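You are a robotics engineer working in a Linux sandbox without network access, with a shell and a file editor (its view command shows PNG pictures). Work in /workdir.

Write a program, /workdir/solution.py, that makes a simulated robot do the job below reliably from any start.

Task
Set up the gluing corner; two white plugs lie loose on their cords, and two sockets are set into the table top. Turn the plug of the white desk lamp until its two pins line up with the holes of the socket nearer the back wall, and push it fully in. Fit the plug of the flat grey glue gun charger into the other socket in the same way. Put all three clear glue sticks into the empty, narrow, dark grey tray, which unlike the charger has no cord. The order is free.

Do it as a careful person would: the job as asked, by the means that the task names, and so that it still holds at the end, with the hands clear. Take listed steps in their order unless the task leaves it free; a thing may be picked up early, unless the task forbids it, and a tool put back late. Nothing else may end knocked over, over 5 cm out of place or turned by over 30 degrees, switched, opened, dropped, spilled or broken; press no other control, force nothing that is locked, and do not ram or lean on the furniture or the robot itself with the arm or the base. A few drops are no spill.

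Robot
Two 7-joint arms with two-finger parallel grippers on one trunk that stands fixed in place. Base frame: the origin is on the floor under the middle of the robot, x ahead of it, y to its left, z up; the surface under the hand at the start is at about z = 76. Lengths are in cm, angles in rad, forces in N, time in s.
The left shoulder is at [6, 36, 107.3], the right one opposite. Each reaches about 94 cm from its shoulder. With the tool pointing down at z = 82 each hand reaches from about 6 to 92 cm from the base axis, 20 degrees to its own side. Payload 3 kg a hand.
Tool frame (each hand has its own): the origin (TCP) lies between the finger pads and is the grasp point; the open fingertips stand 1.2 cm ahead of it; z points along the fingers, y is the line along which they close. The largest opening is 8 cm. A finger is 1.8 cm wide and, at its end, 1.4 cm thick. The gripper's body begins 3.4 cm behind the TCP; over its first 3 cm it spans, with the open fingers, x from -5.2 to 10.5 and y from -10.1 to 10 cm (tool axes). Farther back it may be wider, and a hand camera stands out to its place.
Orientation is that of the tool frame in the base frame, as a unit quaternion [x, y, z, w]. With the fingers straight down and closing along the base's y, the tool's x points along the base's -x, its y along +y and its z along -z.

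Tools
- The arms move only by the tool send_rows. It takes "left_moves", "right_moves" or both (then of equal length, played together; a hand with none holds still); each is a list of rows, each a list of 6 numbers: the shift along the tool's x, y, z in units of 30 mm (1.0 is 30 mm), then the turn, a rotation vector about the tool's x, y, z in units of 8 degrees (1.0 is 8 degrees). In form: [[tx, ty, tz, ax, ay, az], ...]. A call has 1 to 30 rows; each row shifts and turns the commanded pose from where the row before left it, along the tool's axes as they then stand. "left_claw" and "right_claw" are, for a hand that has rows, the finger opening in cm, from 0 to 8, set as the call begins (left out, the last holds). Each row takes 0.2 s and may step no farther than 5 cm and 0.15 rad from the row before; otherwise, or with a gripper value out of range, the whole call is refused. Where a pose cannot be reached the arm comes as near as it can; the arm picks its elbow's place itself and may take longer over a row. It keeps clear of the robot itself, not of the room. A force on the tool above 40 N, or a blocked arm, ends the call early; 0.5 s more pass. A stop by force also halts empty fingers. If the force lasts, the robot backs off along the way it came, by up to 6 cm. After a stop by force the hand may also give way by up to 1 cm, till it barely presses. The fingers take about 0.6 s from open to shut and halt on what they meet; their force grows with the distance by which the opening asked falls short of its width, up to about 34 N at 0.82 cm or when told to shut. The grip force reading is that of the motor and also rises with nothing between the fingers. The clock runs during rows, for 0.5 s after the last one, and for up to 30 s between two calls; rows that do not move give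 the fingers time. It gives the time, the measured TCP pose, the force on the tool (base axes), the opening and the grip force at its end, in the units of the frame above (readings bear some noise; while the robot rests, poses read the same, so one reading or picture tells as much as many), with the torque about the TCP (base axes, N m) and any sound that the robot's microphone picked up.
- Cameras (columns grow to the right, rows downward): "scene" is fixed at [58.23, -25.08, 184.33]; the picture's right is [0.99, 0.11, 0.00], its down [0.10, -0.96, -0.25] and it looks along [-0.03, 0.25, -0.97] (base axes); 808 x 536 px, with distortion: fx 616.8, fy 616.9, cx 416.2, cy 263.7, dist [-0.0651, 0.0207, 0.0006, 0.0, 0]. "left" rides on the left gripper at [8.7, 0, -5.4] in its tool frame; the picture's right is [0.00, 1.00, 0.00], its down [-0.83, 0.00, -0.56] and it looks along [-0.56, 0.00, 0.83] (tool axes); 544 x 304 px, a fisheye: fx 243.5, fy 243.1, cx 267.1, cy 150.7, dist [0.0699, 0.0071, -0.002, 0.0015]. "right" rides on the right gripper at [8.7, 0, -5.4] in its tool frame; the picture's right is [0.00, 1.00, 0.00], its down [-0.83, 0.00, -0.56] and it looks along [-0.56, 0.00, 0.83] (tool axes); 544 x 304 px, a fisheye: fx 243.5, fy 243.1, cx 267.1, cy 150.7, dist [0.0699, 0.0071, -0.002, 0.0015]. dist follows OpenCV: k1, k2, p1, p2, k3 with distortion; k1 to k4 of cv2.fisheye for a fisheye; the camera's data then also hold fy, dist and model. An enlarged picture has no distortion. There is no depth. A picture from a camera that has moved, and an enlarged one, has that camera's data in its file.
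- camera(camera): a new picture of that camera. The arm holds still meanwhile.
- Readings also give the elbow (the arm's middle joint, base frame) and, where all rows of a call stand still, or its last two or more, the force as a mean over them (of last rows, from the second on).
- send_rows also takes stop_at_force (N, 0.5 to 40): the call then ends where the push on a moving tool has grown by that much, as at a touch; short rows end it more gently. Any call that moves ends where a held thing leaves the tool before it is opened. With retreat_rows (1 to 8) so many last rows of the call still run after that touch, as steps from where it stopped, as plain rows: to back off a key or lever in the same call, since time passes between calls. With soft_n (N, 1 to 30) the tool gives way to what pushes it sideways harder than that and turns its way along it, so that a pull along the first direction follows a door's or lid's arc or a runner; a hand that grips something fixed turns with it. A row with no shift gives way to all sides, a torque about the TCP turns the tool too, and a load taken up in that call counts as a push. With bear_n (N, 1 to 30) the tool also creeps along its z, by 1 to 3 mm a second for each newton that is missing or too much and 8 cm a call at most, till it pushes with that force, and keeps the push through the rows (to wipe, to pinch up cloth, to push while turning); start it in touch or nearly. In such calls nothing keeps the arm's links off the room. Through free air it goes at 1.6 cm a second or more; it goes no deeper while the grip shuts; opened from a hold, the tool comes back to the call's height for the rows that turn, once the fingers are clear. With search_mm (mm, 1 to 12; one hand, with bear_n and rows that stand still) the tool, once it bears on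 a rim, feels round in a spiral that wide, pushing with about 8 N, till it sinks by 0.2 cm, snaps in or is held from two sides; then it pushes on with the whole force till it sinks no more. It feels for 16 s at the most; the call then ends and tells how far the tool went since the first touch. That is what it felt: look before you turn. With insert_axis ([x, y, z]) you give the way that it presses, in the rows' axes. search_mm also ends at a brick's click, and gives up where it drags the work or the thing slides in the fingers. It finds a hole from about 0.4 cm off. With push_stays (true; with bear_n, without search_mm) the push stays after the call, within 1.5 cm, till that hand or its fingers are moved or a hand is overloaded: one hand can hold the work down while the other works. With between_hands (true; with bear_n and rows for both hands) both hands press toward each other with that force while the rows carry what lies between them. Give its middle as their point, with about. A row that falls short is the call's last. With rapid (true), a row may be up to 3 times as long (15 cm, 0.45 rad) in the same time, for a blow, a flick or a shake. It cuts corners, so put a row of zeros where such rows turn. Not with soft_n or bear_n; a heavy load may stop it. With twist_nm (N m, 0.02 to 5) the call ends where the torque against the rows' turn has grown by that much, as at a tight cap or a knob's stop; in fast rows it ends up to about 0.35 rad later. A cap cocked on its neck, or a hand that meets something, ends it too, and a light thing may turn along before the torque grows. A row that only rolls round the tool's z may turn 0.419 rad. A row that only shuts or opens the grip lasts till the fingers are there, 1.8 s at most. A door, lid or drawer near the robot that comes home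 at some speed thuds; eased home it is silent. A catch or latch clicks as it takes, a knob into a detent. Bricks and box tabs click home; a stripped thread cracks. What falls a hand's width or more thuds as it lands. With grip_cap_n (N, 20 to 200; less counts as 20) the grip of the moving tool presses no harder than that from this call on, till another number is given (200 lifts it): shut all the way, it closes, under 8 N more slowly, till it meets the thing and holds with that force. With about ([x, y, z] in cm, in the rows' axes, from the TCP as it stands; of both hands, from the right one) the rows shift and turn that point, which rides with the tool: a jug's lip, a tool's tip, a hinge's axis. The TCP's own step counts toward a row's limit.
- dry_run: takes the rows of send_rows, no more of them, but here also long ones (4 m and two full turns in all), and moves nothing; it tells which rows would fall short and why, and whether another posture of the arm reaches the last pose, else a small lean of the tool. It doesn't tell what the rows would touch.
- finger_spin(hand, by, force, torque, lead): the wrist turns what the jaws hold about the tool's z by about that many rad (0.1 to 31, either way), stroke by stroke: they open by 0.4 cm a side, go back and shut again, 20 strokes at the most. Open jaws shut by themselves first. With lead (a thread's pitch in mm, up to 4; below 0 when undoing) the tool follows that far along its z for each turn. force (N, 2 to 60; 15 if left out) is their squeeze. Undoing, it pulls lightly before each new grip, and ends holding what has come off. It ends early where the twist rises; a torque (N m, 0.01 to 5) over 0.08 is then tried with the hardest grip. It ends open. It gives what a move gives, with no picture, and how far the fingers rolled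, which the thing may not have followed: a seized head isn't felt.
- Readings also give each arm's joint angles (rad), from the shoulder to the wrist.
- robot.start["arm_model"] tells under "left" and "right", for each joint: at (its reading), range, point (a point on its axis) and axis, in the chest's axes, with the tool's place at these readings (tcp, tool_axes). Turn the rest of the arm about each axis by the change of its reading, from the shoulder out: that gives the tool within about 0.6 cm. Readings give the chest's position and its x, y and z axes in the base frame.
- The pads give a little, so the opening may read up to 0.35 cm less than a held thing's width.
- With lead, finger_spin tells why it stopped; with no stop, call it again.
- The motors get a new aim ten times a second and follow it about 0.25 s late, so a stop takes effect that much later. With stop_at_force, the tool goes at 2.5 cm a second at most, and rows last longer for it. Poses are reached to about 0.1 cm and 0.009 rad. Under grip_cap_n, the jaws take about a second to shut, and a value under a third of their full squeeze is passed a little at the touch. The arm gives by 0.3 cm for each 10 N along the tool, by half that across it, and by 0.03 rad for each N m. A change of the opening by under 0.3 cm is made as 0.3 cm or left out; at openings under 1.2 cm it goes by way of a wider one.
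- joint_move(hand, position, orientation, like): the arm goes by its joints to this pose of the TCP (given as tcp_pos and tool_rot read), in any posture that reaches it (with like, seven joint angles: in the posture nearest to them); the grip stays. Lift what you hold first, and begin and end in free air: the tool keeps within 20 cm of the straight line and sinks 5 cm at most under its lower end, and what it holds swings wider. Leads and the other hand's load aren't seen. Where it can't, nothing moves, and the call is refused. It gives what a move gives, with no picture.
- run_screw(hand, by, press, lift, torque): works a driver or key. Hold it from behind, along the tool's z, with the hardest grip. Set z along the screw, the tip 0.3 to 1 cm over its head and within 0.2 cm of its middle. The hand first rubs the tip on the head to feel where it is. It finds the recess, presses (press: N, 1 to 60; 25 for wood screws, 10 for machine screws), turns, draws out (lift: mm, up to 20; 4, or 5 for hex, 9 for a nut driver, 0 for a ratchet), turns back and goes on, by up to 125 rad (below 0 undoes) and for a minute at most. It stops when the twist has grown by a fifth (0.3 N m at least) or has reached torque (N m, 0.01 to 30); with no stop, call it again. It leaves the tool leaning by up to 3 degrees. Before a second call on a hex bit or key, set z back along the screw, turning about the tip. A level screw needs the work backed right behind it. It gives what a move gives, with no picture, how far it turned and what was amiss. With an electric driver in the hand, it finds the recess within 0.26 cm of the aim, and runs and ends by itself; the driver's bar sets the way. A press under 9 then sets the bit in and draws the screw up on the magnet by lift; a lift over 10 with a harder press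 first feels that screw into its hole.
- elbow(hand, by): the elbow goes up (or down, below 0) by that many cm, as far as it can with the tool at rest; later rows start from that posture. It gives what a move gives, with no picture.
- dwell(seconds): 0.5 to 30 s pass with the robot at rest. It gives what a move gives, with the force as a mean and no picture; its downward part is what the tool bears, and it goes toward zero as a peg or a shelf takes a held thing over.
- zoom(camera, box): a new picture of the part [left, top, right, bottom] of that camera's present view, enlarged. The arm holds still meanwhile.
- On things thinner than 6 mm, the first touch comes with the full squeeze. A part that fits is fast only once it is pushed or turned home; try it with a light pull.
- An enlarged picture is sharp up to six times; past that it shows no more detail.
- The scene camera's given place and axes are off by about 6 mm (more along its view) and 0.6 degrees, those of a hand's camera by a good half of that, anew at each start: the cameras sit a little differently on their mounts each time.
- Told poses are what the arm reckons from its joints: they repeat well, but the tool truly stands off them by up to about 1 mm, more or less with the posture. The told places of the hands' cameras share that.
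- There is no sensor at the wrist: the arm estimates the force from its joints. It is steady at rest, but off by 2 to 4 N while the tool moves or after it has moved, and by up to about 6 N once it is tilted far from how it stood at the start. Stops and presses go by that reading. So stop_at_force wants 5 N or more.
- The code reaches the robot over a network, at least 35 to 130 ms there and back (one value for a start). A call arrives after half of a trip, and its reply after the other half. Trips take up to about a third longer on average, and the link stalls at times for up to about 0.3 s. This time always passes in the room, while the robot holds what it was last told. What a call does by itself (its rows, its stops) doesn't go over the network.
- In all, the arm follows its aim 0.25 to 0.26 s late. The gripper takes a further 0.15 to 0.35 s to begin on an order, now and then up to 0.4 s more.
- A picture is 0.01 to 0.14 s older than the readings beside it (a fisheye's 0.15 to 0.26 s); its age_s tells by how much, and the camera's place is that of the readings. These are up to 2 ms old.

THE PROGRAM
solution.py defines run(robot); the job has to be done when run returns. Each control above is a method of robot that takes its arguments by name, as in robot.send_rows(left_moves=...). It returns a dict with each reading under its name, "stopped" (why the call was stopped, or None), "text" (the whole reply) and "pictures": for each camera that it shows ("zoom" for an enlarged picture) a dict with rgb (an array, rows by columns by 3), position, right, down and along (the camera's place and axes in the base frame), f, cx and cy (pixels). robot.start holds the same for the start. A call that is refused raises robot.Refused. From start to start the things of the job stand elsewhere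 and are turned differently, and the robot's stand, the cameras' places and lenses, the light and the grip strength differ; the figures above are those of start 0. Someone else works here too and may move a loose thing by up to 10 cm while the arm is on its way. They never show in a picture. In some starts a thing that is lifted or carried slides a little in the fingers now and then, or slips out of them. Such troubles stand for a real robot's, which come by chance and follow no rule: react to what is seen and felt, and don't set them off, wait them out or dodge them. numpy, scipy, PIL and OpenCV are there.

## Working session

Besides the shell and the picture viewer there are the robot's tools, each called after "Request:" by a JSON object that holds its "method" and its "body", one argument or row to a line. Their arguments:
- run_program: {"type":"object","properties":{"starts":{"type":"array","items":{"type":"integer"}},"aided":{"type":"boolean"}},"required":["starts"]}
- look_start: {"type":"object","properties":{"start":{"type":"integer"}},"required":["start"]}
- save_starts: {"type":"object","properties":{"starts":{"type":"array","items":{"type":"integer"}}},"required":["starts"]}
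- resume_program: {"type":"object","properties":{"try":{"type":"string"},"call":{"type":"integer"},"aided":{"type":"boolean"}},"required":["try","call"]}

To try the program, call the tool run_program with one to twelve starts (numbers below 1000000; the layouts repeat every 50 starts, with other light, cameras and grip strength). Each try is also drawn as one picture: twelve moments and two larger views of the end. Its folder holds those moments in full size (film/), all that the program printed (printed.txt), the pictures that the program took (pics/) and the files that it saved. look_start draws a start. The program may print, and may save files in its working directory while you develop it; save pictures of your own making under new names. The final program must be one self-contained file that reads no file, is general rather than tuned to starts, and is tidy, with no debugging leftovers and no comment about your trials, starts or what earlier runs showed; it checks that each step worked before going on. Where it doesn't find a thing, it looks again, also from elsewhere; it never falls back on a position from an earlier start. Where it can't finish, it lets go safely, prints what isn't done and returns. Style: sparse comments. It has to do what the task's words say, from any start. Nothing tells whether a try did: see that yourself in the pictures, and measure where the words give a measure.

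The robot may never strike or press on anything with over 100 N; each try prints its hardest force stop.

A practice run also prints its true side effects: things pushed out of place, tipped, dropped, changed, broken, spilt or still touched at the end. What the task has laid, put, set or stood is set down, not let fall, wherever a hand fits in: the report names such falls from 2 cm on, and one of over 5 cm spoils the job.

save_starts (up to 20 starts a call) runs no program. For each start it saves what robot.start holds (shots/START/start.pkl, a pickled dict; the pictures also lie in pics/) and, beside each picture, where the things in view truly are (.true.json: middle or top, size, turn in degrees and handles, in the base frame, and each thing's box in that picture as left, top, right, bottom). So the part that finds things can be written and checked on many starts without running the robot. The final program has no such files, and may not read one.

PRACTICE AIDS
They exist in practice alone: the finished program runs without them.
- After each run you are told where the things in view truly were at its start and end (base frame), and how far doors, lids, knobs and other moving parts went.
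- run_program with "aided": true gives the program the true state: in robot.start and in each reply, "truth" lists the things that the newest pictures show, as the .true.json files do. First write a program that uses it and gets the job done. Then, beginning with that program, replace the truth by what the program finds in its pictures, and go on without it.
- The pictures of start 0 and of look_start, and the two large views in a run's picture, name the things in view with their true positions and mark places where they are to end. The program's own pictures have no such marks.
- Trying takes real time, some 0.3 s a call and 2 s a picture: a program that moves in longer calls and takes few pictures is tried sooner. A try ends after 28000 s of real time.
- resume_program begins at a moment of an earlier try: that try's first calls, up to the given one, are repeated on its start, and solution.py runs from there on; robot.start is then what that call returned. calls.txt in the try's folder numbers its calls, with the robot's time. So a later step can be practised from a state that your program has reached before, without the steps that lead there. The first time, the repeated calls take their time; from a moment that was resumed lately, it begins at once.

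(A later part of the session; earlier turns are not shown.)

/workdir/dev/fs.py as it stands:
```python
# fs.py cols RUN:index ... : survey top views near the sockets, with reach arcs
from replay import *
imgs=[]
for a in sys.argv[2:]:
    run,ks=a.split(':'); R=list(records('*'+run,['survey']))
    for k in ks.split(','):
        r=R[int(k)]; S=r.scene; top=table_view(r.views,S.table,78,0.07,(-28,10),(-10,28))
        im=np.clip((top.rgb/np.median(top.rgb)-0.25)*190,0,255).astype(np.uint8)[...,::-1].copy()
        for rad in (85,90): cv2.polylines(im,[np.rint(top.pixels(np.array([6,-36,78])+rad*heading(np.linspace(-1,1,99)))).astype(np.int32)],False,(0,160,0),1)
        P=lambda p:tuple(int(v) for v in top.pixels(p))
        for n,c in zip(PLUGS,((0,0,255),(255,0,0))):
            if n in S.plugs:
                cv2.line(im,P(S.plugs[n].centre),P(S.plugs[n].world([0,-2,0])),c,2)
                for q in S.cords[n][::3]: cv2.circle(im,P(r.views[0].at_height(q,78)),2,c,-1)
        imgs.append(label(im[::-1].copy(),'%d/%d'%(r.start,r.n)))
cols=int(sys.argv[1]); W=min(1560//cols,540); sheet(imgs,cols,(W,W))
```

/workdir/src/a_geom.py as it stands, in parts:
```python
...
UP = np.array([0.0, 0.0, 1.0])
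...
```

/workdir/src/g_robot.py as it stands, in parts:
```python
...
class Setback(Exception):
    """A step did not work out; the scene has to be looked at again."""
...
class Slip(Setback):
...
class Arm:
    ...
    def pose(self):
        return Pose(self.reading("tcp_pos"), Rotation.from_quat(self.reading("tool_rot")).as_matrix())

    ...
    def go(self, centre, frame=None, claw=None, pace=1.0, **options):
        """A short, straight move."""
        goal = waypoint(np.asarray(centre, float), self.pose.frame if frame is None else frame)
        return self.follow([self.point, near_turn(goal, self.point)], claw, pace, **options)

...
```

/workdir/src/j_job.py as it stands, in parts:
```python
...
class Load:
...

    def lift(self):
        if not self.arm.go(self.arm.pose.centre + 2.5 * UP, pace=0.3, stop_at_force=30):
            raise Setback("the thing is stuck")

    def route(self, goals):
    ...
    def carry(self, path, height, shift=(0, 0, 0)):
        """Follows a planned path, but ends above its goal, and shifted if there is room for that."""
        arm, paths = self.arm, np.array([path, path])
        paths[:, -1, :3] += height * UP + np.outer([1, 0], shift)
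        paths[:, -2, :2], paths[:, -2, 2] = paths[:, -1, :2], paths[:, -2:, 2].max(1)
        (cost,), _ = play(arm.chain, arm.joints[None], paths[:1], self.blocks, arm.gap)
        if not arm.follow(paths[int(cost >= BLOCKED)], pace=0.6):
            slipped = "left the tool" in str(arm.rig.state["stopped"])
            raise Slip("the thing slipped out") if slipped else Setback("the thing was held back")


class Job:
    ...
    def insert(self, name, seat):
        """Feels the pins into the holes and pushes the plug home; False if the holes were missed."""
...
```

```bash
cd /workdir; cat src/h_plan.py; cat dev/exp.py dev/e9.py dev/e10.py dev/sum.sh dev/sl.sh
```

```text
# ---------------------------------------------------------------- planning

BLOCKED = 50.0
HOVER = 7.0
TRANSIT_Z = TABLE_Z + 17
DIRECT = np.array([np.nan, np.nan, 0, 0])


class Block:
    """An upright box, its upright edges rounded, that the arms keep clear of."""

    def __init__(self, pose, low, high, rounding=0.0):
        self.pose = Pose(pose.world(np.add(low, high) / 2), pose.frame)
        self.half, self.rounding = np.subtract(high, low) / 2, rounding

    def distance(self, points):
        x, y, z = np.moveaxis(np.abs(self.pose.local(points)) - self.half, -1, 0)
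        x, y = x + self.rounding, y + self.rounding
        flat = np.hypot(np.maximum(x, 0), np.maximum(y, 0)) + np.minimum(np.maximum(x, y), 0) - self.rounding
        return np.hypot(np.maximum(flat, 0), np.maximum(z, 0)) + np.minimum(np.maximum(flat, z), 0)


def clearance(blocks, centres, radii):
    """The least gap between each set of spheres and the table or a block."""
    gaps = centres[..., 2] - TABLE_Z
    for block in blocks:
        gaps = np.minimum(gaps, block.distance(centres))
    return gaps - radii


def hand_cost(blocks, centres, frames, gap, load=None):
    """Grows as the hand comes near something, and is huge where it would touch."""
    balls, radii, body = hand_spheres(gap)
    if load is not None:
        balls = np.concatenate([np.broadcast_to(balls, (len(load), *balls.shape)), load[..., :3]], 1)
        radii = np.concatenate([radii, load[0, :, 3]])
    gaps = clearance(blocks, balls @ inv(frames) + centres[:, None], radii)
    return crowding(gaps[:, :body].min(1), 1.5) + crowding(gaps[:, body:].min(1), 0.4)


def crowding(gap, wanted):
    return 2 * np.maximum(1 - gap / wanted, 0) ** 2 + (gap < 0) * (BLOCKED - 20 * gap)


def play(chain, joints, paths, blocks, gap, load=None):
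    """Runs paths through the arm model; returns their costs and the postures they end in."""
    effort, risk, miss = np.zeros((3, len(paths)))
    for leg, (a, b) in enumerate(zip(paths.swapaxes(0, 1)[:-1], paths.swapaxes(0, 1)[1:])):
        for point in np.linspace(a, b, step_count(a, b, 4.0, 0.22) + 1)[1:]:
            frames, before = waypoint_frame(point), joints
            joints, error = chain.track(joints, point[:, :3], frames)
            effort += np.abs(joints - before) @ [1, 1, 1, 1, 0.6, 0.6, 0.4]
            miss = np.maximum(miss, error)
            if leg:
                cost = hand_cost(blocks, point[:, :3], frames, gap, load if leg < paths.shape[1] - 2 else None)
                risk = np.maximum(risk, cost + crowding(clearance(blocks, *chain.links(joints)).min(1), 2.5))
    limit = np.minimum(joints - chain.low, chain.high - joints).min(1)
    return 0.1 * effort + risk + 6 * np.maximum(0.25 - limit, 0) + (miss > 0.4) * (BLOCKED + miss), joints


def both_ways(turn):
    turn = wrap(turn)
    return turn, turn - 2 * np.pi * np.where(turn < 0, -1, 1)


def wrist_change(chain, starts, ends):
    """Roughly how far the last joint turns between two waypoints."""
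    swing = bearing(ends[..., :3] - chain.shoulder) - bearing(starts[..., :3] - chain.shoulder)
    return wrap(swing) - (ends[..., 5] - starts[..., 5])


def routes(chain, joints, starts, goals, heights, blocks, gap, load=None, vias=DIRECT):
    """The best way from each start to its goal: up, across and down. Returns costs, postures, paths.

    An empty hand may turn either way round; a loaded one turns as its goal says. A via holds a place to pass,
    how far the turn there is ahead of half the whole turn, and an extra height at the start."""
    options, extra = [], []
    turns = goals[:, 5] - starts[:, 5]
    turns = both_ways(turns) if load is None else [turns]
    for turn, (rank, height), inward in itertools.product(turns, enumerate(heights), (0, 1)):
        end = goals.copy()
        end[:, 5] = starts[:, 5] + turn
        up, over = starts.copy(), end.copy()
        up[:, 2] = np.maximum(starts[:, 2], height + vias[..., 3])
        over[:, 2] = np.maximum(end[:, 2], height)
        via = (up + over) / 2
        if inward:
            out = via[:, :2] - chain.shoulder[:2]
            via[:, :2] = chain.shoulder[:2] + unit(out) * np.clip(norm(out) - 6, 45, 62 if load is None else 90)[:, None]
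            via[:, 5] = over[:, 5] if load is None else via[:, 5]
        via[:, :2] = np.where(np.isnan(vias[..., :2]), via[:, :2], vias[..., :2])
        via[:, 5] += vias[..., 2]
        options.append(np.stack([starts, up, via, over, end], 1))
        extra.append(np.full(len(starts), 0.3 * rank + 0.3 * inward))
    paths, costs = np.concatenate(options), np.concatenate(extra)
    owner = np.tile(np.arange(len(starts)), len(options))
    ends = joints[owner]
    likely = chain.overturn(ends[:, 6] + wrist_change(chain, paths[:, 0], paths[:, -1])) < 1.0
    costs[~likely] = np.inf
    if likely.any():
        played, ends[likely] = play(chain, ends[likely], paths[likely], blocks, gap,
                                    None if load is None else load[owner[likely]])
        costs[likely] += played
    best = costs.reshape(len(options), -1).argmin(0) * len(starts) + np.arange(len(starts))
    return costs[best], ends[best], paths[best]


class Goal(Pose):
    """A place for a thing and the turn that leads there.

    A plug's goal belongs to an ending and, if the plug is pivoted there, has the way the tool's x must face."""

    def __init__(self, pose, cost, turn, ending=None, facing=(0, 0, 0), via=DIRECT):
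        super().__init__(pose.centre, pose.frame)
        self.cost, self.turn, self.ending, self.facing = cost, turn, ending, np.array(facing, float)
        self.via = ending.via if ending else via


def goals_at(thing, pose, cost=0.0):
    turns = both_ways(pose.yaw - thing.yaw)
    return [Goal(pose, cost + 0.1 * turn ** 2, turn) for turn in turns]


def gathered(things, *names):
    return [np.array([getattr(thing, name) for thing in things], float) for name in names]


class Handling:
    """How a kind of thing is held: grasps in its own frame, finger openings, covering spheres, carrying heights."""

    def __init__(self, grasps, opening, release, spheres, lifts):
        self.grasps, self.opening, self.release = grasps, opening, release
        self.spheres, self.lifts = np.array(spheres, float), lifts

    def load(self, centres, frames):
        """The covering spheres in the tool frames of these grasps."""
        balls = (self.spheres[:, :3] - centres[:, None]) @ frames
        return np.concatenate([balls, np.broadcast_to(self.spheres[:, 3:], (*balls.shape[:2], 1))], -1)


def tip_depth(pitch):
    """How far the fingertips reach below the TCP when the tool leans."""
    return 1.2 * np.cos(pitch) + 0.9 * abs(np.sin(pitch))


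def pinches(axes, pitches, offsets, offset_cost, height):
    """Grasps along level axes of a thing, the TCP's height given by lean and offset; their score is a cost."""
    return [Pose(heading(axis) * offset + UP * height(pitch, offset), tool_frame(axis + flip, pitch),
                 1.5 * pitch ** 2 + offset_cost * abs(offset) ** 3)
            for axis in np.radians(axes) for flip in (0, np.pi) for pitch in np.radians(pitches) for offset in offsets]


FAR_LEANS = (0, 20, 32, 42, 52)
PLUG_SPHERES = [(0, 0, 0, 2.3), (0, 0, -2.2, 0.9), (0, -2.8, 0.15, 0.5)]
END_PINCHES = [Pose(0.15 * UP - 1.8 * grasp.frame[:, 2], grasp.frame, 12.0)
               for grasp in pinches([0], np.r_[-85:-20:10, 25:90:10], [0], 0.0, lambda *_: 0.0)]
PLUG = Handling(pinches([90], (-30, -20, -10, 0, 10, 18, 25, 32, 39, 45, 51), (-1.5, -1.1, -0.6, 0, 0.6, 1.1, 1.5),
                        1.5, lambda pitch, offset: 0.7 - 0.25 * abs(offset)) + END_PINCHES,
                5.8, 4.8, PLUG_SPHERES, (82.5, 85.5))
PLUG_CORNERS = Handling(pinches([32, 45, 57, 90, 123, 135, 148], FAR_LEANS, (-1.0, 0, 1.0), 1.0, lambda *_: 0.4)
                        + [grasp for grasp in pinches([-15, 0, 15, 75, 90, 105], FAR_LEANS[2:], (-2.6, -2.1, 2.1, 2.6),
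                                                      0.3, lambda *_: 0.5) if dot(grasp.centre, grasp.frame[:, 2]) < 0]
                        + [Pose(-back * grasp.frame[:, 2], grasp.frame, 1 + back ** 2) for back in (0.6, 1.4, 2.1)
                           for grasp in pinches([72, 90, 108], (62, 72, 82, 92, 102), [0], 0.0, lambda *_: 0.0)],
                        6.6, 6.6, PLUG_SPHERES, (80.5, 83.5))
PLUG_FALLEN = Handling([Pose(np.zeros(3), rot([0, side * roll, 0])).carrying(grasp) for side in (-1, 1)
                        for roll, offsets in ((0.4, [0]), (0.6, [0]), (0.75, [0]), (0.9, [0]), (1.57, [-1.3, 1.3]))
                        for grasp in pinches([75, 90, 105], (-20, *FAR_LEANS), offsets, 1.0, lambda *_: 0.5)]
                       + [Pose(grasp.centre, grasp.frame) for grasp in END_PINCHES],
                       5.8, 5.2, PLUG_SPHERES[:1], (81.5, 84.5))
CORD = Handling(pinches([-30, 0, 30], FAR_LEANS, [0], 0.0, lambda *_: 0.0), 3.6, 3.0, [(0, 0, 0, 0.3)], (78.5, 80.0))
STICK = Handling(pinches([0], (-15, 0, 15, 30, 42), (-3.5, -2, 0, 2, 3.5), 0.06,
                         lambda pitch, offset: tip_depth(pitch) - 0.22),
                 2.6, 1.2, [(x, 0, 0, 0.4) for x in (-4.7, -2.3, 2.3, 4.7)], (81.3, 85.0, 92.0))
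STICK_NARROW, STICK_ASKEW = (Handling(STICK.grasps, opening, STICK.release, STICK.spheres, STICK.lifts)
                             for opening in (1.5, 5.0))
LEANS, MOST_LEAN = np.radians(np.arange(-24, 49, 3.0)), np.radians(53)


def stretch_cost(spare):
    cost = 2 * np.maximum(1 - spare / 4, 0) ** 2 + 6 * np.maximum(1 - spare / 0.9, 0) ** 2
    return np.where(spare > -0.2, cost, np.inf)


def standing_cost(arm, blocks, centres, frames, gap):
    costs = stretch_cost(arm.chain.spare_reach(centres, frames))
    costs[frames[:, 2, 2] > -np.cos(MOST_LEAN)] = np.inf
    near = costs < BLOCKED
    if near.any():
        costs[near] += hand_cost(blocks, centres[near], frames[near], gap)
    return costs


def lean_costs(arm, blocks, points, facing):
    """The tool's frames for all leans, facing one way, and the cost of each at each of some close points."""
    frames = tool_frame(np.full(len(LEANS), bearing(facing)), LEANS)
    room = hand_cost(blocks, np.tile(points.mean(0), (len(LEANS), 1)), frames, PLUG.release)
    return frames, 1.5 * LEANS ** 2 + room + stretch_cost(arm.chain.spare_reach(points[:, None], frames))


def placings(arm, blocks, handling, grasps, starts, goals):
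    """For each grasp, held at its start, and each goal: the cost of being there and the tool's waypoint."""
    centres, frames, costs, turns, facings = gathered(goals, "centre", "frame", "cost", "turn", "facing")
    grasp_centres, grasp_frames = gathered(grasps, "centre", "frame")
    centres, frames = centres + turned(frames, grasp_centres[:, None]), frames @ grasp_frames[:, None]
    places = waypoint(centres, frames)
    places[..., 5] = starts[:, 5:] + turns + wrap(places[..., 5] - starts[:, 5:] - turns)
    wrist = arm.joints[6] + wrist_change(arm.chain, arm.point, starts)
    middle = (arm.chain.low[6] + arm.chain.high[6]) / 2
    wrist = (middle + wrap(wrist - middle))[:, None] + wrist_change(arm.chain, starts[:, None], places)
    facing = dot(frames[..., 0], facings) >= 0.5 * norm(facings)
    costs = np.where(facing & (arm.chain.overturn(wrist) < 0.7), costs, np.inf)
    for k, goal in enumerate(goals):
        if goal.facing.any():
            costs[:, k] += lean_costs(arm, blocks, goal.ending.seat.world(grasp_centres), goal.facing)[1].min(1)
    open_ = costs < BLOCKED
    costs[open_] += standing_cost(arm, blocks, centres[open_] + 0.4 * UP, frames[open_], handling.release)
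    return costs, places


def pairings(arm, blocks, handling, thing, goals, skew=0.0, container=()):
    """The grasps that can be taken, with their waypoints, and their costs and waypoints at each goal."""
    centres, frames, costs = gathered(handling.grasps, "centre", "frame", "score")
    centres, frames = thing.world(centres), yawed(skew) @ thing.frame @ frames
    costs += standing_cost(arm, [*blocks, *container], centres, frames, handling.opening)
    costs += 0.2 * max(-arm.side * thing.centre[1] - 0.2 * thing.centre[0], 0)
    open_ = np.flatnonzero(costs < BLOCKED)
    if not len(open_):
        return [], np.zeros((0, 6)), np.zeros((0, len(goals))), None
    grasps, picks = [handling.grasps[k] for k in open_], waypoint(centres[open_], frames[open_])
    there, places = placings(arm, blocks, handling, grasps, picks, goals)
    return grasps, picks, costs[open_, None] + there, places


Plan = collections.namedtuple("Plan", "cost arm handling grasp skew goal")


def plan_move(arms, blocks, handling, thing, goals, skews=(0.0,), limit=BLOCKED, container=()):
    """The best plan for moving a thing, or None.

    Fingers that close at a skew turn the thing square. The container's blocks count only at the grasp."""
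    best = Plan(limit, None, None, None, None, None)
    for skew, arm in itertools.product(skews, arms):
        grasps, picks, costs, places = pairings(arm, blocks, handling, thing, goals, skew, container)
        costs = costs + 20 * skew ** 2 + (skew != 0)
        order = np.argsort(costs, axis=None)
        for first in range(0, min(240, len(order)), 40):
            g, k = np.unravel_index(order[first:first + 40], costs.shape)
            hopeful = costs[g, k] + 0.5 < best.cost
            if not hopeful.any():
                break
            g, k = g[hopeful], k[hopeful]
            used, which = np.unique(g, return_inverse=True)
            coming, joints, _ = plan_travel(arm, blocks, picks[used], handling.opening)
            total = costs[g, k] + coming[which]
            open_ = total < best.cost
            if not open_.any():
                continue
            g, k = g[open_], k[open_]
            load = handling.load(*gathered([grasps[i] for i in g], "centre", "frame"))
            total = total[open_] + routes(arm.chain, joints[which[open_]], picks[g], places[g, k], handling.lifts,
                                          blocks, handling.release, load, gathered(goals, "via")[0][k])[0]
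            i = total.argmin()
            if total[i] < best.cost:
                best = Plan(total[i], arm, handling, grasps[g[i]], skew, goals[k[i]])
    return best if best.arm else None


def plan_carry(arm, blocks, handling, grasp, goals):
    """The best goal for a thing that is held, and the path of the tool there."""
    (costs,), (ends,) = placings(arm, blocks, handling, [grasp], arm.point[None], goals)
    k = np.argsort(costs)[:32]
    k = k[costs[k] < BLOCKED]
    if not len(k):
        return None, None
    load = np.repeat(handling.load(grasp.centre[None], grasp.frame[None]), len(k), 0)
    ways, _, paths = routes(arm.chain, np.tile(arm.joints, (len(k), 1)), np.tile(arm.point, (len(k), 1)),
                            ends[k], handling.lifts, blocks, handling.release, load, gathered(goals, "via")[0][k])
    best = (costs[k] + ways).argmin()
    if costs[k[best]] + ways[best] > 20: dump("carry", joints=arm.joints, name=arm.name, tool=arm.pose, path=paths[best], load=load[0], blocks=[(b.pose, b.half, b.rounding) for b in blocks])  # dbg
    note("carry cost", costs[k[best]], ways[best], "turn", np.degrees(paths[best, -1, 5] - paths[best, 0, 5]))  # dbg
    return (goals[k[best]], paths[best]) if costs[k[best]] + ways[best] < BLOCKED else (None, None)


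def room_for_elbow(arm, blocks, target):
    """Whether the arm gets to a nearby pose about as freely with its elbow raised."""
    path = [arm.point, arm.point, near_turn(waypoint(target.centre, target.frame), arm.point)]
    postures = np.array([arm.joints, arm.chain.elbow_raised(arm.joints)])
    (kept, raised), _ = play(arm.chain, postures, np.array([path, path]), blocks, arm.gap)
    note("elbow", postures, kept, raised)  # dbg
    return raised < kept + 0.7


def plan_press(arm, blocks, top):
    """The tool's pose with its shut fingertips on a plug's top, and the place of their lowest edge in its frame."""
    azimuths, leans, insets = (part.ravel() for part in np.meshgrid(
        np.arange(24) * np.pi / 12, np.radians(np.arange(-18, 49, 6)), (0, 0.5, 1.0, 1.4)))
    frames, tips = tool_frame(azimuths, leans), np.stack([-0.8 * np.sign(leans), 0 * leans, 0 * leans + 1.2], -1)
    centres = top + insets[:, None] * unit((arm.chain.shoulder - top) * [1, 1, 0]) - turned(frames, tips)
    costs = leans ** 2 + 4 * insets + standing_cost(arm, blocks, centres - 0.5 * UP, frames, 0.0)
    k = np.argsort(costs)[:60]
    costs = costs[k] + plan_travel(arm, blocks, waypoint(centres[k], frames[k]), 0.0)[0]
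    best = k[costs.argmin()]
    return (Pose(centres[best], frames[best]), tips[best]) if costs.min() < BLOCKED else (None, None)


def plan_travel(arm, blocks, targets, gap):
    """Costs, end postures and paths of the empty hand going to each of these waypoints."""
    near = norm((targets[:, :3] - arm.pose.centre)[:, :2]).min() < 6
    heights = (TABLE_Z + 9, TRANSIT_Z) if near else (TRANSIT_Z, TRANSIT_Z + 9)
    return routes(arm.chain, np.tile(arm.joints, (len(targets), 1)), np.tile(arm.point, (len(targets), 1)),
                  targets, heights, blocks, gap)


# exp.py SCRIPT [RUN SURVEY_INDEX]: experiment build; embeds the arm model, cameras and a recorded scene
import sys,glob,pickle,base64; sys.path.insert(0,'/workdir/dev')
from data import *
st=truth(0)['start']
keep={'arm_model':st['arm_model'],'chest position':st['chest position']}
scene=None
if len(sys.argv)>2:
    run=glob.glob('/workdir/runs/*'+sys.argv[2])[-1]; R=[]
    with open(run+'/dump.pkl','rb') as f:
        try:
            while True: R.append(pickle.load(f))
        except EOFError: pass
    scene=[r for r in R if r[0]=='survey'][int(sys.argv[3])][3][1]; keep['view']=scene['views'][1][0][1]; scene=scene['scene']
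s=src()+open('/workdir/dev/dbg.py').read()+'''
import pickle,base64
_KEEP,_SCENE=pickle.loads(base64.b64decode(%r))
def _make(x):
    t,v=x
    if t=='pose': return Pose(*v)
    if t=='view': return None
    if t=='scene':
        o=Scene(_make(v['table'])); vars(o).update({k:_make(w) for k,w in v.items()}); return o
    if t=='dict': return {k:_make(w) for k,w in v.items()}
    if t=='list': return [_make(w) for w in v]
    return v
def tr(J,name,cam="right"):
    J.rig.call("camera",camera=cam)
    t=[t for t in _S["truth"] if t["name"].endswith(name) and "centre" in t]
    return t[0] if t else None
def show(J,tag,name="lamp plug",cam="right"):
    t=tr(J,name,cam); a=J.rig.arms[0]
    note(tag,"gap %%.2f"%%a.gap,"F",a.force,"tcp",a.pose.centre,"yaw %%.0f"%%np.degrees(a.point[5]),t and (t["centre"],t["yaw"],t["tilt"],norm(np.array(t["centre"][:2])-[6,-36]))); return t
class _R:
    def __init__(s,robot):
        s.robot=robot; s.start={**robot.start,**robot.dwell(seconds=0.5),**_KEEP}
        s.start['pictures']={c:robot.camera(camera=c)['pictures'][c] for c in('scene','left','right')}
    def __getattr__(s,k): return getattr(s.robot,k)
def setup(robot):
    J=Job(_R(robot))
    if _SCENE:
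        J.scene=_make(_SCENE)
        for n,h in J.scene.homes.items(): J.scene.plugs[n]=h
        J.scene.told_apart=bool(J.scene.homes); c=J.rig.overhead; v=_KEEP['view']; c.shift=c.wide.axes@(v['position']-c.wide.position); c.turn=-rotvec(v['axes']@c.wide.axes.T)
    else: J.find_table()
    J.stowed=3
    return J
def cont(robot):
    J=setup(robot); J.find_table=J.measure_sockets=Scene.read_sticks=lambda *a,**k:None; J.scene.sticks=[]; J.scene.mirages=[]
    J.work(); print(J.undone())
''' % base64.b64encode(pickle.dumps((keep,scene)))+open(sys.argv[1]).read()
compile(s,'solution.py','exec'); open('/workdir/solution.py','w').write(s)
run = cont
def run(robot):
    J=setup(robot); a=J.rig.arms[0]; show(J,"before"); a.grip(4.8); show(J,"open"); a.go(a.pose.world([0, 0, -3.5]) + 0.5 * UP, pace=0.5); show(J,"back")
    a.go(a.pose.world([0, 0, -3.5]) + 1.0 * UP, claw=8.0, pace=0.3); t=show(J,"out")
    if t and t['centre'][2]<80: cont(robot)
#!/bin/bash
# sum.sh BATCH: steps and setbacks of each run
for d in /workdir/runs/$1*; do echo "== $(basename $d): $(grep "STEP\|SETBACK\|\] pivot \|passed its limit\|left the tool\|press lean\|searched" $d/log.txt | sed 's/^\[\([0-9]*\) [0-9]*s\] */\1:/; s/STEP //; s/SETBACK /!/; s/stopped:.*limit at \([0-9]*\) N.*/\1N/; s/stopped:.*left the tool.*/SLIP/; s/pivot tilt.*/pivot/; s/press lean.*/press/' | tr '\n' ' ')"; grep -h "Not done\|Giving\|Error" $d/printed.txt; done
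#!/bin/bash
# sl.sh RUN : short log
f=$(ls -d /workdir/runs/$1*| head -1)/log.txt
grep "STEP\|SETBACK\|\] plan\|\] tug\|\] pinch\|TRUTH craft\|stopped\|leant\|\] pivoted\|\] pressed\|\] end \|plug seen${2:+\|$2}" $f | grep -v "stopped.*touch\|stopped.*stop_at" | sed 's/      TRUTH craft lamp plug/ T/; s/      TRUTH glue gun charger plug/ Tc/; s/stopped: stopped in//; s/(right hand): the force on the tool//; s/ [0-9]*s\]/]/; s/plan right/plan/' | cut -c1-120
```

```bash
cd /workdir; sed -n 293,309p src/j_job.py; cat dev/dbg.py | head -70; cat dev/build.py; cat dev/mo.py dev/mn.py
```

```text
        goals = [Goal(goal, goal.cost - least, goal.turn + home.turn) for goal in goals]
        if goals or norm(load.pose.centre - home.centre) > 0.5:
            try:
                return self.set_down([*goals, Goal(home, 20, home.turn)])
            except Setback:
                arm.go(arm.pose.centre + (home.centre - load.pose.centre)[2] * UP, pace=0.3, stop_at_force=10)
        self.let_go()

    def recover(self):
        """Puts back what a hand still holds, and lifts the hands off the table."""
        if self.load:
            self.put_back()
        self.load = None
        for arm in self.rig.arms:
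            if arm.pose.centre[2] < TABLE_Z + 8:
                arm.withdraw()



import re as _re, time as _time
_S = {"clock": 0, "n": 0, "truth": None, "pic": 0}


def _fmt(x):
    if isinstance(x, np.ndarray): return "[" + " ".join(_fmt(v) for v in x) + "]"
    if isinstance(x, (float, np.floating)): return f"{x:.2f}"
    if isinstance(x, (list, tuple)): return "(" + " ".join(_fmt(v) for v in x) + ")"
    return str(x)


def note(*a):
    with open("log.txt", "a") as f:
        f.write(f"[{_S['n']} {_S['clock']:.0f}s] " + " ".join(_fmt(x) for x in a) + "\n")


def note_call(name, arguments, reply):
    _S["n"] += 1
    _S["clock"] = reply.get("clock", _S["clock"])
    if reply.get("truth"): _S["truth"] = reply["truth"]
    if reply.get("stopped"): note("   stopped:", reply["stopped"][:110])
    for line in reply["text"].split("\n"):
        if name not in ("zoom", "camera") and not line.startswith(("left_", "right_", "chest", "clock", "right joints", "left joints", "stopped in", "stops so far", "hardest press")):
            note("   text:", line[:200])


def check(name, centre, frame=None):
    things = [t for t in _S["truth"] or [] if t["name"].endswith(name) and "centre" in t and t.get("size")]
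    if not things: return
    t = min(things, key=lambda t: norm(np.array(t["centre"]) - centre))
    extra = [] if frame is None else ["yaw err", wrap(np.degrees(bearing(frame[:, 0])) - t["yaw"], 360 if "plug" in name else 180), "tilt", np.degrees(np.arccos(min(frame[2, 2], 1))), "true", t["tilt"]]
    note("      TRUTH", t["name"], "err", centre - t["centre"], "z", t["centre"][2], *extra)


def _plain(x):
    if isinstance(x, View):
        return ("view", {**{k: v for k, v in vars(x).items() if k not in ("rgb", "cache")}, "key": int(x.rgb[::7, ::11].astype(int).sum())})
    if isinstance(x, Pose): return ("pose", (x.centre, x.frame, x.score))
    if isinstance(x, Scene): return ("scene", {k: _plain(v) for k, v in vars(x).items()})
    if isinstance(x, dict): return ("dict", {k: _plain(v) for k, v in x.items()})
    if isinstance(x, (list, tuple)): return ("list", [_plain(v) for v in x])
    return ("raw", x)


def dump(kind, **things):
    import pickle
    with open("dump.pkl", "ab") as f:
        pickle.dump((kind, _S["n"], _S["truth"], _plain(things)), f)
import sys,glob
s=''.join(open(f).read() for f in sorted(glob.glob('/workdir/src/*.py')))
if 'final' in sys.argv: s=''.join(l for l in s.splitlines(True) if not l.rstrip().endswith('# dbg'))
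else: s+=open('/workdir/dev/dbg.py').read()
if 'nosticks' in sys.argv: s+='STICK_COUNT=0\nScene.read_sticks=lambda *a,**k:None\n'
compile(s,'solution.py','exec')
open('/workdir/solution.py','w').write(s); print(len(s.splitlines()),'lines')
# mo.py RUN cols first[:last] : montage of a run's pictures
import sys,glob,cv2,numpy as np
F=sorted(glob.glob(glob.glob('/workdir/runs/'+sys.argv[1]+'*')[-1]+'/pics/*.png')); F=F[slice(*[int(x) if x else None for x in sys.argv[3].split(':')])]
c=int(sys.argv[2]); W=1560//c; H=int(W*float(sys.argv[4] if len(sys.argv)>4 else 0.62)); I=[]
for f in F:
    im=cv2.imread(f); s=min(W/im.shape[1],H/im.shape[0]); im=cv2.resize(im,None,fx=s,fy=s,interpolation=cv2.INTER_AREA)[:H,:W]; o=np.zeros((H,W,3),np.uint8); o[:im.shape[0],:im.shape[1]]=np.clip(im*(150/np.median(im)),0,255); cv2.putText(o,f.split('/')[-1][:-4],(4,16),0,0.55,(0,255,255),2); I.append(o)
I+=[I[0]*0]*(-len(I)%c); cv2.imwrite('/workdir/dev/a.png',np.vstack([np.hstack(I[i:i+c]) for i in range(0,len(I),c)]))
# mn.py RUN cols n,n,n [aspect]: montage of the pictures with these numbers
import sys,glob,cv2,numpy as np
d=glob.glob('/workdir/runs/'+sys.argv[1]+'*')[-1]; F=[sorted(glob.glob('%s/pics/%03d_*.png'%(d,int(n))))[0] for n in sys.argv[3].split(',')]
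c=int(sys.argv[2]); W=min(1560//c,520); H=int(W*float(sys.argv[4] if len(sys.argv)>4 else 0.62)); I=[]
for f in F:
    im=cv2.imread(f); s=min(W/im.shape[1],H/im.shape[0]); im=cv2.resize(im,None,fx=s,fy=s,interpolation=cv2.INTER_AREA)[:H,:W]; o=np.zeros((H,W,3),np.uint8); o[:im.shape[0],:im.shape[1]]=np.clip(im*(150/np.median(im)),0,255); cv2.putText(o,f.split('/')[-1][:-4],(4,16),0,0.55,(0,255,255),2); I.append(o)
I+=[I[0]*0]*(-len(I)%c); cv2.imwrite('/workdir/dev/a.png',np.vstack([np.hstack(I[i:i+c]) for i in range(0,len(I),c)]))
```

```bash
cd /workdir; cat > /tmp/e.py <<'EOF'
import sys; sys.path.insert(0,'dev'); from ed import *
sub(J,'''    def lift(self):
        if not self.arm.go(self.arm.pose.centre + 2.5 * UP, pace=0.3, stop_at_force=30):
            raise Setback("the thing is stuck")
''','''    def mishap(self):
        slipped = "left the tool" in str(self.arm.rig.state["stopped"])
        return Slip("the thing slipped out") if slipped else Setback("the thing was held back")

    def lift(self):
        if not self.arm.go(self.arm.pose.centre + 2.5 * UP, pace=0.3, stop_at_force=30):
            raise self.mishap()
''')
sub(J,'''            slipped = "left the tool" in str(arm.rig.state["stopped"])
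            raise Slip("the thing slipped out") if slipped else Setback("the thing was held back")
''','''            raise self.mishap()
''')
EOF
python3 /tmp/e.py; python3 dev/build.py nosticks; ls runs | tail -50 | tr '\n' ' '
```

```text
2724 lines
052_start611 052_start612 052_start638 053_start613 053_start614 053_start615 053_start616 053_start617 053_start619 053_start621 053_start622 053_start623 053_start624 053_start625 053_start626 054_start627 054_start628 054_start629 054_start630 054_start631 054_start633 054_start634 054_start635 054_start636 054_start637 054_start639 054_start640 055_start600 055_start606 055_start609 055_start641 055_start642 055_start643 055_start644 055_start645 055_start646 055_start647 055_start648 055_start649 056_start609 057_start609 058_start602 058_start609 058_start636 058_start649 059_start602 060_start605 060_start618 060_start620 060_start632 
```

Request:
{"method": "run_program", "body": {
  "starts": [609,618,616],
  "aided": true
}}

```text
start 609: the program ran to its end; ended at 201 s after 108 calls; force stops 0; side effects: gun dock tipped; picture: runs/061_start609/film.png
truly, at the start (base frame, cm): glue gun charger plug middle [50.3, -7.0, 78.1], turned -146.0 degrees; socket middle [73.8, -31.9, 75.8], turned -129.0 degrees; craft lamp plug middle [96.1, -38.8, 78.1], turned 124.0 degrees; socket middle [88.9, -44.1, 75.8], turned -129.0 degrees; hot glue stick middle [69.6, 40.6, 76.3], turned -97.0 degrees; glue stick tray top [65.6, 5.7, 76.2], turned -51.0 degrees; hot glue stick middle [41.8, 6.8, 76.3], turned -132.0 degrees; hot glue stick middle [62.0, 23.3, 76.3], turned -5.0 degrees; glue stick tray middle [65.6, 5.7, 76.9], turned -51.0 degrees; glue gun charger middle [54.0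, -21.0, 77.0], turned 107.0 degrees; glue gun charger cord middle [48.9, -7.4, 76.9]; polishing cloth middle [49.2, -58.5, 88.3], its own corners [[47.5, -40.3, 88.3], [31.5, -59.5, 88.3], [50.7, -75.9, 88.3], [66.7, -56.7, 88.4]], 100% lying open; spray paint button middle [73.3, -61.1, 104.4], slid to -0.0 (shut 0.0, open 0.2); silver spray paint middle [73.3, -61.1, 95.8], turned -129.0 degrees; silicone glue mat middle [87.8, 11.5, 76.1], turned -126.0 degrees; glue gun trigger middle [86.2, 42.5, 83.6], slid to -0.0 (shut 0.0, open 0.8)
truly, at the end (base frame, cm): glue gun charger plug middle [73.8, -31.9, 77.2], turned 51.0 degrees; socket middle [73.8, -31.9, 75.8], turned -129.0 degrees; craft lamp plug middle [89.0, -44.1, 77.2], turned 51.0 degrees; socket middle [88.9, -44.1, 75.8], turned -129.0 degrees; hot glue stick middle [69.6, 40.6, 76.3], turned -97.0 degrees; glue stick tray top [65.6, 5.7, 76.2], turned -51.0 degrees; hot glue stick middle [41.8, 6.8, 76.3], turned -132.0 degrees; hot glue stick middle [62.0, 23.3, 76.3], turned -5.0 degrees; polishing cloth middle [49.2, -58.5, 88.3], its own corners [[47.5, -40.3, 88.3], [31.5, -59.5, 88.3], [50.7, -75.9, 88.3], [66.7, -56.7, 88.4]], 100% lying open; spray bottle trigger middle [66.1, -68.5, 110.5], turned to -0.0 degrees (shut 0.0, open 20.0); spray bottle middle [63.8, -71.3, 101.5], turned -129.0 degrees; spray paint button middle [73.3, -61.1, 104.4], slid to -0.0 (shut 0.0, open 0.2); silver spray paint middle [73.3, -61.1, 95.8], turned -129.0 degrees; acrylic ice crystal middle [52.2, -85.9, 104.5], turned -165.0 degrees; thread spool middle [52.4, -85.9, 98.6], turned 31.0 degrees; top craft chest drawer middle [38.9, -74.4, 74.9], slid to 0.0 (shut 0.0, open 34.3)
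truly, parts that move: spray paint button slides from 0 (shut) to 2 (open) mm: -0 at the start, -0 to -0 on the way, -0 at the end; glue gun trigger slides from 0 (shut) to 8 (open) mm: -0 at the start, -0 to -0 on the way, -0 at the end; lamp key slides from 0 (shut) to 2 (open) mm: -0 at the start, -0 to -0 on the way, -0 at the end; spray bottle trigger turns from 0 (shut) to 20 (open) degrees: -0 at the start, -0 to -0 on the way, -0 at the end; top craft chest drawer slides from 0 (shut) to 343 (open) mm: 0 at the start, 0 to 0 on the way, 0 at the end; second left findings cabinet drawer slides from 0 (shut) to 125 (open) mm: 0 at the start, 0 to 0 on the way, 0 at the end; top left findings cabinet drawer slides from 0 (shut) to 125 (open) mm: 0 at the start, 0 to 0 on the way, 0 at the end

start 618: the program ran to its end; ended at 590 s after 256 calls; force stops 0; side effects: none; picture: runs/061_start618/film.png
truly, at the start (base frame, cm): glue gun charger plug middle [84.7, -25.9, 78.1], turned 154.0 degrees; socket middle [72.7, -25.3, 75.8], turned -132.0 degrees; craft lamp plug middle [80.2, -10.6, 78.1], turned 43.0 degrees; socket middle [87.3, -38.3, 75.8], turned -132.0 degrees; hot glue stick middle [60.5, 19.8, 76.3], turned 35.0 degrees; glue stick tray top [64.9, 10.9, 76.2], turned 72.0 degrees; hot glue stick middle [50.4, 5.7, 76.3], turned -71.0 degrees; hot glue stick middle [61.3, 31.6, 76.3], turned -16.0 degrees; thread spool middle [48.6, -78.1, 98.6], turned 28.0 degrees; thread spool middle [48.6, -78.1, 91.3], turned -132.0 degrees; thread spool middle [42.1, -85.4, 98.6], turned 68.0 degrees; third left findings cabinet drawer middle [50.7, -80.0, 98.2], slid to 0.0 (shut 0.0, open 12.5); thread spool middle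 [42.1, -85.4, 91.3], turned -92.0 degrees; polishing cloth middle [46.9, -50.7, 88.3], its own corners [[46.1, -32.4, 88.3], [29.1, -50.7, 88.3], [47.5, -68.1, 88.3], [64.4, -49.7, 88.4]], 100% lying open; bottom left findings cabinet drawer middle [50.7, -80.0, 90.9], slid to 0.0 (shut 0.0, open 12.5); third second findings cabinet drawer middle [44.3, -87.2, 98.2], slid to 0.0 (shut 0.0, open 12.5)
truly, at the end (base frame, cm): glue gun charger plug middle [72.8, -25.3, 77.2], turned 48.0 degrees; socket middle [72.7, -25.3, 75.8], turned -132.0 degrees; craft lamp plug middle [86.7, -37.9, 81.1], turned 50.0 degrees; socket middle [87.3, -38.3, 75.8], turned -132.0 degrees; hot glue stick middle [60.5, 19.8, 76.3], turned 35.0 degrees; glue stick tray top [64.9, 10.9, 76.2], turned 72.0 degrees; hot glue stick middle [50.4, 5.7, 76.3], turned -71.0 degrees; hot glue stick middle [61.3, 31.6, 76.3], turned -16.0 degrees; glue gun charger cord middle [81.6, -30.0, 77.7]; glue gun charger middle [88.2, -20.3, 77.0], turned -115.0 degrees; craft lamp cord middle [88.5, -30.3, 77.0]; spray paint button middle [70.8, -54.5, 104.4], slid to -0.0 (shut 0.0, open 0.2); craft lamp middle [101.6, -17.7, 95.9], turned -133.0 degrees; lamp key middle [98.1, -14.4, 78.0], slid to -0.0 (shut 0.0, open 0.2); silver spray paint middle [70.8, -54.5, 95.8], turned -132.0 degrees; polishing cloth middle [46.9, -50.7, 88.3], its own corners [[46.1, -32.4, 88.3], [29.1, -50.7, 88.3], [47.5, -68.1, 88.3], [64.4, -49.7, 88.4]], 100% lying open
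truly, parts that move: third left findings cabinet drawer slides from 0 (shut) to 125 (open) mm: 0 at the start, 0 to 0 on the way, 0 at the end; bottom left findings cabinet drawer slides from 0 (shut) to 125 (open) mm: 0 at the start, 0 to 0 on the way, 0 at the end; third second findings cabinet drawer slides from 0 (shut) to 125 (open) mm: 0 at the start, 0 to 0 on the way, 0 at the end; spray paint button slides from 0 (shut) to 2 (open) mm: -0 at the start, -0 to -0 on the way, -0 at the end; top craft chest drawer slides from 0 (shut) to 343 (open) mm: 0 at the start, 0 to 0 on the way, 0 at the end; lamp key slides from 0 (shut) to 2 (open) mm: -0 at the start, -0 to -0 on the way, -0 at the end; second craft chest drawer slides from 0 (shut) to 343 (open) mm: 0 at the start, 0 to 0 on the way, 0 at the end; glue gun switch slides from 0 (shut) to 7 (open) mm: 0 at the start, 0 to 0 on the way, 0 at the end
Setback (lamp): something lies on the socket
Setback (lamp): the plug is not where it was
Setback (lamp): the plug is not where it was
Setback (lamp): the plug is not where it was
Setback (lamp): the plug is not where it was
Not done: the lamp's plug is not in its socket

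start 616: the program ran to its end; ended at 1023 s after 544 calls; force stops 2, the hardest at 45 N; side effects: none; picture: runs/061_start616/film.png
truly, at the start (base frame, cm): glue gun charger plug middle [63.4, -7.2, 78.1], turned -44.0 degrees; socket middle [75.6, -23.5, 75.8], turned -130.0 degrees; craft lamp plug middle [84.7, -13.5, 78.0], turned -121.0 degrees; socket middle [90.5, -36.0, 75.8], turned -130.0 degrees; hot glue stick middle [68.7, 33.8, 76.3], turned -59.0 degrees; glue stick tray top [64.5, 8.3, 76.2], turned -26.0 degrees; hot glue stick middle [43.2, -1.9, 76.3], turned -74.0 degrees; hot glue stick middle [57.6, 14.6, 76.3], turned 55.0 degrees; glue stick tray middle [64.5, 8.3, 76.9], turned -26.0 degrees; glue gun charger cord middle [66.6, -9.5, 78.1]; polishing cloth middle [50.6, -49.8, 88.3], its own corners [[49.2, -31.5, 88.3], [32.9, -50.4, 88.3], [51.8, -67.1, 88.3], [68.1, -48.2, 88.4]], 100% lying open; silicone glue mat middle [90.3, 19.6, 76.1], turned -127.0 degrees; glue gun charger middle [80.5, -3.6, 77.0], turned -163.0 degrees; spray paint button middle [74.7, -52.7, 104.4], slid to -0.0 (shut 0.0, open 0.2); silver spray paint middle [74.7, -52.7, 95.8], turned -130.0 degrees; glue gun trigger middle [89.2, 50.6, 83.6], slid to -0.0 (shut 0.0, open 0.8)
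truly, at the end (base frame, cm): glue gun charger plug middle [75.6, -23.5, 77.2], turned 50.0 degrees; socket middle [75.6, -23.5, 75.8], turned -130.0 degrees; craft lamp plug middle [90.5, -36.0, 77.7], turned 50.0 degrees; socket middle [90.5, -36.0, 75.8], turned -130.0 degrees; hot glue stick middle [68.7, 33.8, 76.3], turned -59.0 degrees; glue stick tray top [64.5, 8.3, 76.2], turned -26.0 degrees; hot glue stick middle [43.2, -1.9, 76.3], turned -74.0 degrees; hot glue stick middle [57.6, 14.6, 76.3], turned 55.0 degrees; polishing cloth middle [50.6, -49.8, 88.3], its own corners [[49.2, -31.5, 88.3], [32.9, -50.4, 88.3], [51.8, -67.1, 88.3], [68.1, -48.2, 88.4]], 100% lying open; spray bottle middle [64.9, -62.8, 101.5], turned -130.0 degrees; acrylic ice crystal middle [53.2, -77.2, 104.5], turned -166.0 degrees; thread spool middle [53.3, -77.2, 98.6], turned 30.0 degrees; second left findings cabinet drawer middle [55.5, -79.0, 105.5], slid to 0.0 (shut 0.0, open 12.5); spray paint button middle [74.7, -52.7, 104.4], slid to -0.0 (shut 0.0, open 0.2); thread spool middle [53.3, -77.2, 91.3], turned -130.0 degrees; third left findings cabinet drawer middle [55.5, -79.0, 98.2], slid to 0.0 (shut 0.0, open 12.5)
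truly, parts that move: spray paint button slides from 0 (shut) to 2 (open) mm: -0 at the start, -0 to -0 on the way, -0 at the end; glue gun trigger slides from 0 (shut) to 8 (open) mm: -0 at the start, -0 to -0 on the way, -0 at the end; top craft chest drawer slides from 0 (shut) to 343 (open) mm: 0 at the start, 0 to 0 on the way, 0 at the end; lamp key slides from 0 (shut) to 2 (open) mm: -0 at the start, -0 to -0 on the way, -0 at the end; second left findings cabinet drawer slides from 0 (shut) to 125 (open) mm: 0 at the start, 0 to 0 on the way, 0 at the end; third left findings cabinet drawer slides from 0 (shut) to 125 (open) mm: 0 at the start, 0 to 0 on the way, 0 at the end
Setback (lamp): the plug stands on its cord
Setback (lamp): the cord cannot be reached
Setback (lamp): the plug does not go fully in
Setback (lamp): the plug stands on its cord
Setback (lamp): the plug does not go fully in
Setback (lamp): the plug stands on its cord
Not done: the lamp's plug is not in its socket
```

```bash
cd /workdir; dev/sl.sh 061_start609 "ending\|seat tilt\|pivot tilt"; cd dev; python3 fs.py 3 061_start609:0,061_start609:1,061_start609:2
```

```text
[17]  T err [0.17 0.12 0.02] z 78.10 yaw err 0.04 tilt 1.82 true 0
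[17] STEP lamp
[17] ending -73 4.94 4.94 [1.17 4.30] [0.00 0.00]
[17] ending 107 12.10 12.10 [1.17 4.30] [0.00 0.00]
[17] plan 15.14 grasp [0.85 0.53 0.40] 52.00 skew 0.00 goal [-3.63 9.28 2.20] turn 0.00
[19] plug seen [-0.25 -0.26 -0.11] 0.46 8.45
[19]  T err [-0.21 -0.24 -0.08] z 78.10 yaw err -0.50 tilt 8.45 true 0
[19] plan 16.86 grasp [0.00 1.10 0.42] 51.00 skew -22.00 goal [0.26 0.00 1.19] turn -71.92
[21] plug seen [0.10 0.08 0.11] 0.53 2.87
[21]  T err [0.04 -0.08 0.01] z 78.10 yaw err -0.06 tilt 2.87 true 0
[21] plan 13.38 grasp [0.00 1.10 0.42] 45.00 skew -22.00 goal [0.00 0.00 1.20] turn -72.49
[25]  T err [-0.11 -0.04 0.00] z 78.10 yaw err 0.06 tilt 2.28 true 2
[27]  T err [0.00 -0.05 -0.12] z 80.50 yaw err -0.50 tilt 0.89 true 3
[27] seat tilt 0.00 via [nan nan] [0.00 0.00]
[30]  T err [-0.08 -0.02 -0.09] z 82.30 yaw err -0.60 tilt 1.58 true 2
[32]  T err [0.02 0.08 -0.11] z 80.70 yaw err -0.44 tilt 0.54 true 2
[42]  T err [-0.07 -0.01 -0.04] z 77.60 yaw err 0.23 tilt 0.72 true 1
[42] end 1.49 [2.12 -1.28 5.22] False
[49]     row 10  changed by as much as was asked; the commanded pose now 
[56] pressed [-0.10 -0.04 0.06] True
[59]  T err [-0.04 -0.08 0.07] z 77.20 yaw err 0.44 tilt 0.00 true 0
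[69]  T err [-0.12 0.00 -0.05] z 77.20 yaw err 0.52 tilt 0.00 true 0
[69] STEP charger
[69] ending -163 129.22 30.56 [-35.50 27.71] [0.00 0.00]
[69] ending 197 61.67 22.88 [-47.21 16.00] [2.00 0.00]
[69] ending 17 169.00 39.33 [-35.50 27.71] [-1.00 0.00]
[69] plan 1.01 grasp [0.00 0.00 0.70] 18.00 skew 0.00 goal [-19.50 0.00 1.20] turn 196.98
[71] plug seen [0.15 -0.04 0.12] 0.52 15.43
[71] plan 0.74 grasp [0.00 0.00 0.70] 18.00 skew 0.00 goal [-19.50 0.00 1.20] turn 197.99
[77] seat tilt 0.00 via [-47.21 16.00] [2.00 0.00]
[95] end 1.90 [3.28 3.33 6.39] True
[107]  T err [-0.12 0.00 -0.05] z 77.20 yaw err 0.52 tilt 0.00 true 0Traceback (most recent call last):
  File "/workdir/dev/fs.py", line 5, in <module>
    run,ks=a.split(':'); R=list(records('*'+run,['survey']))
    ^^^^^^
ValueError: too many values to unpack (expected 2)
```

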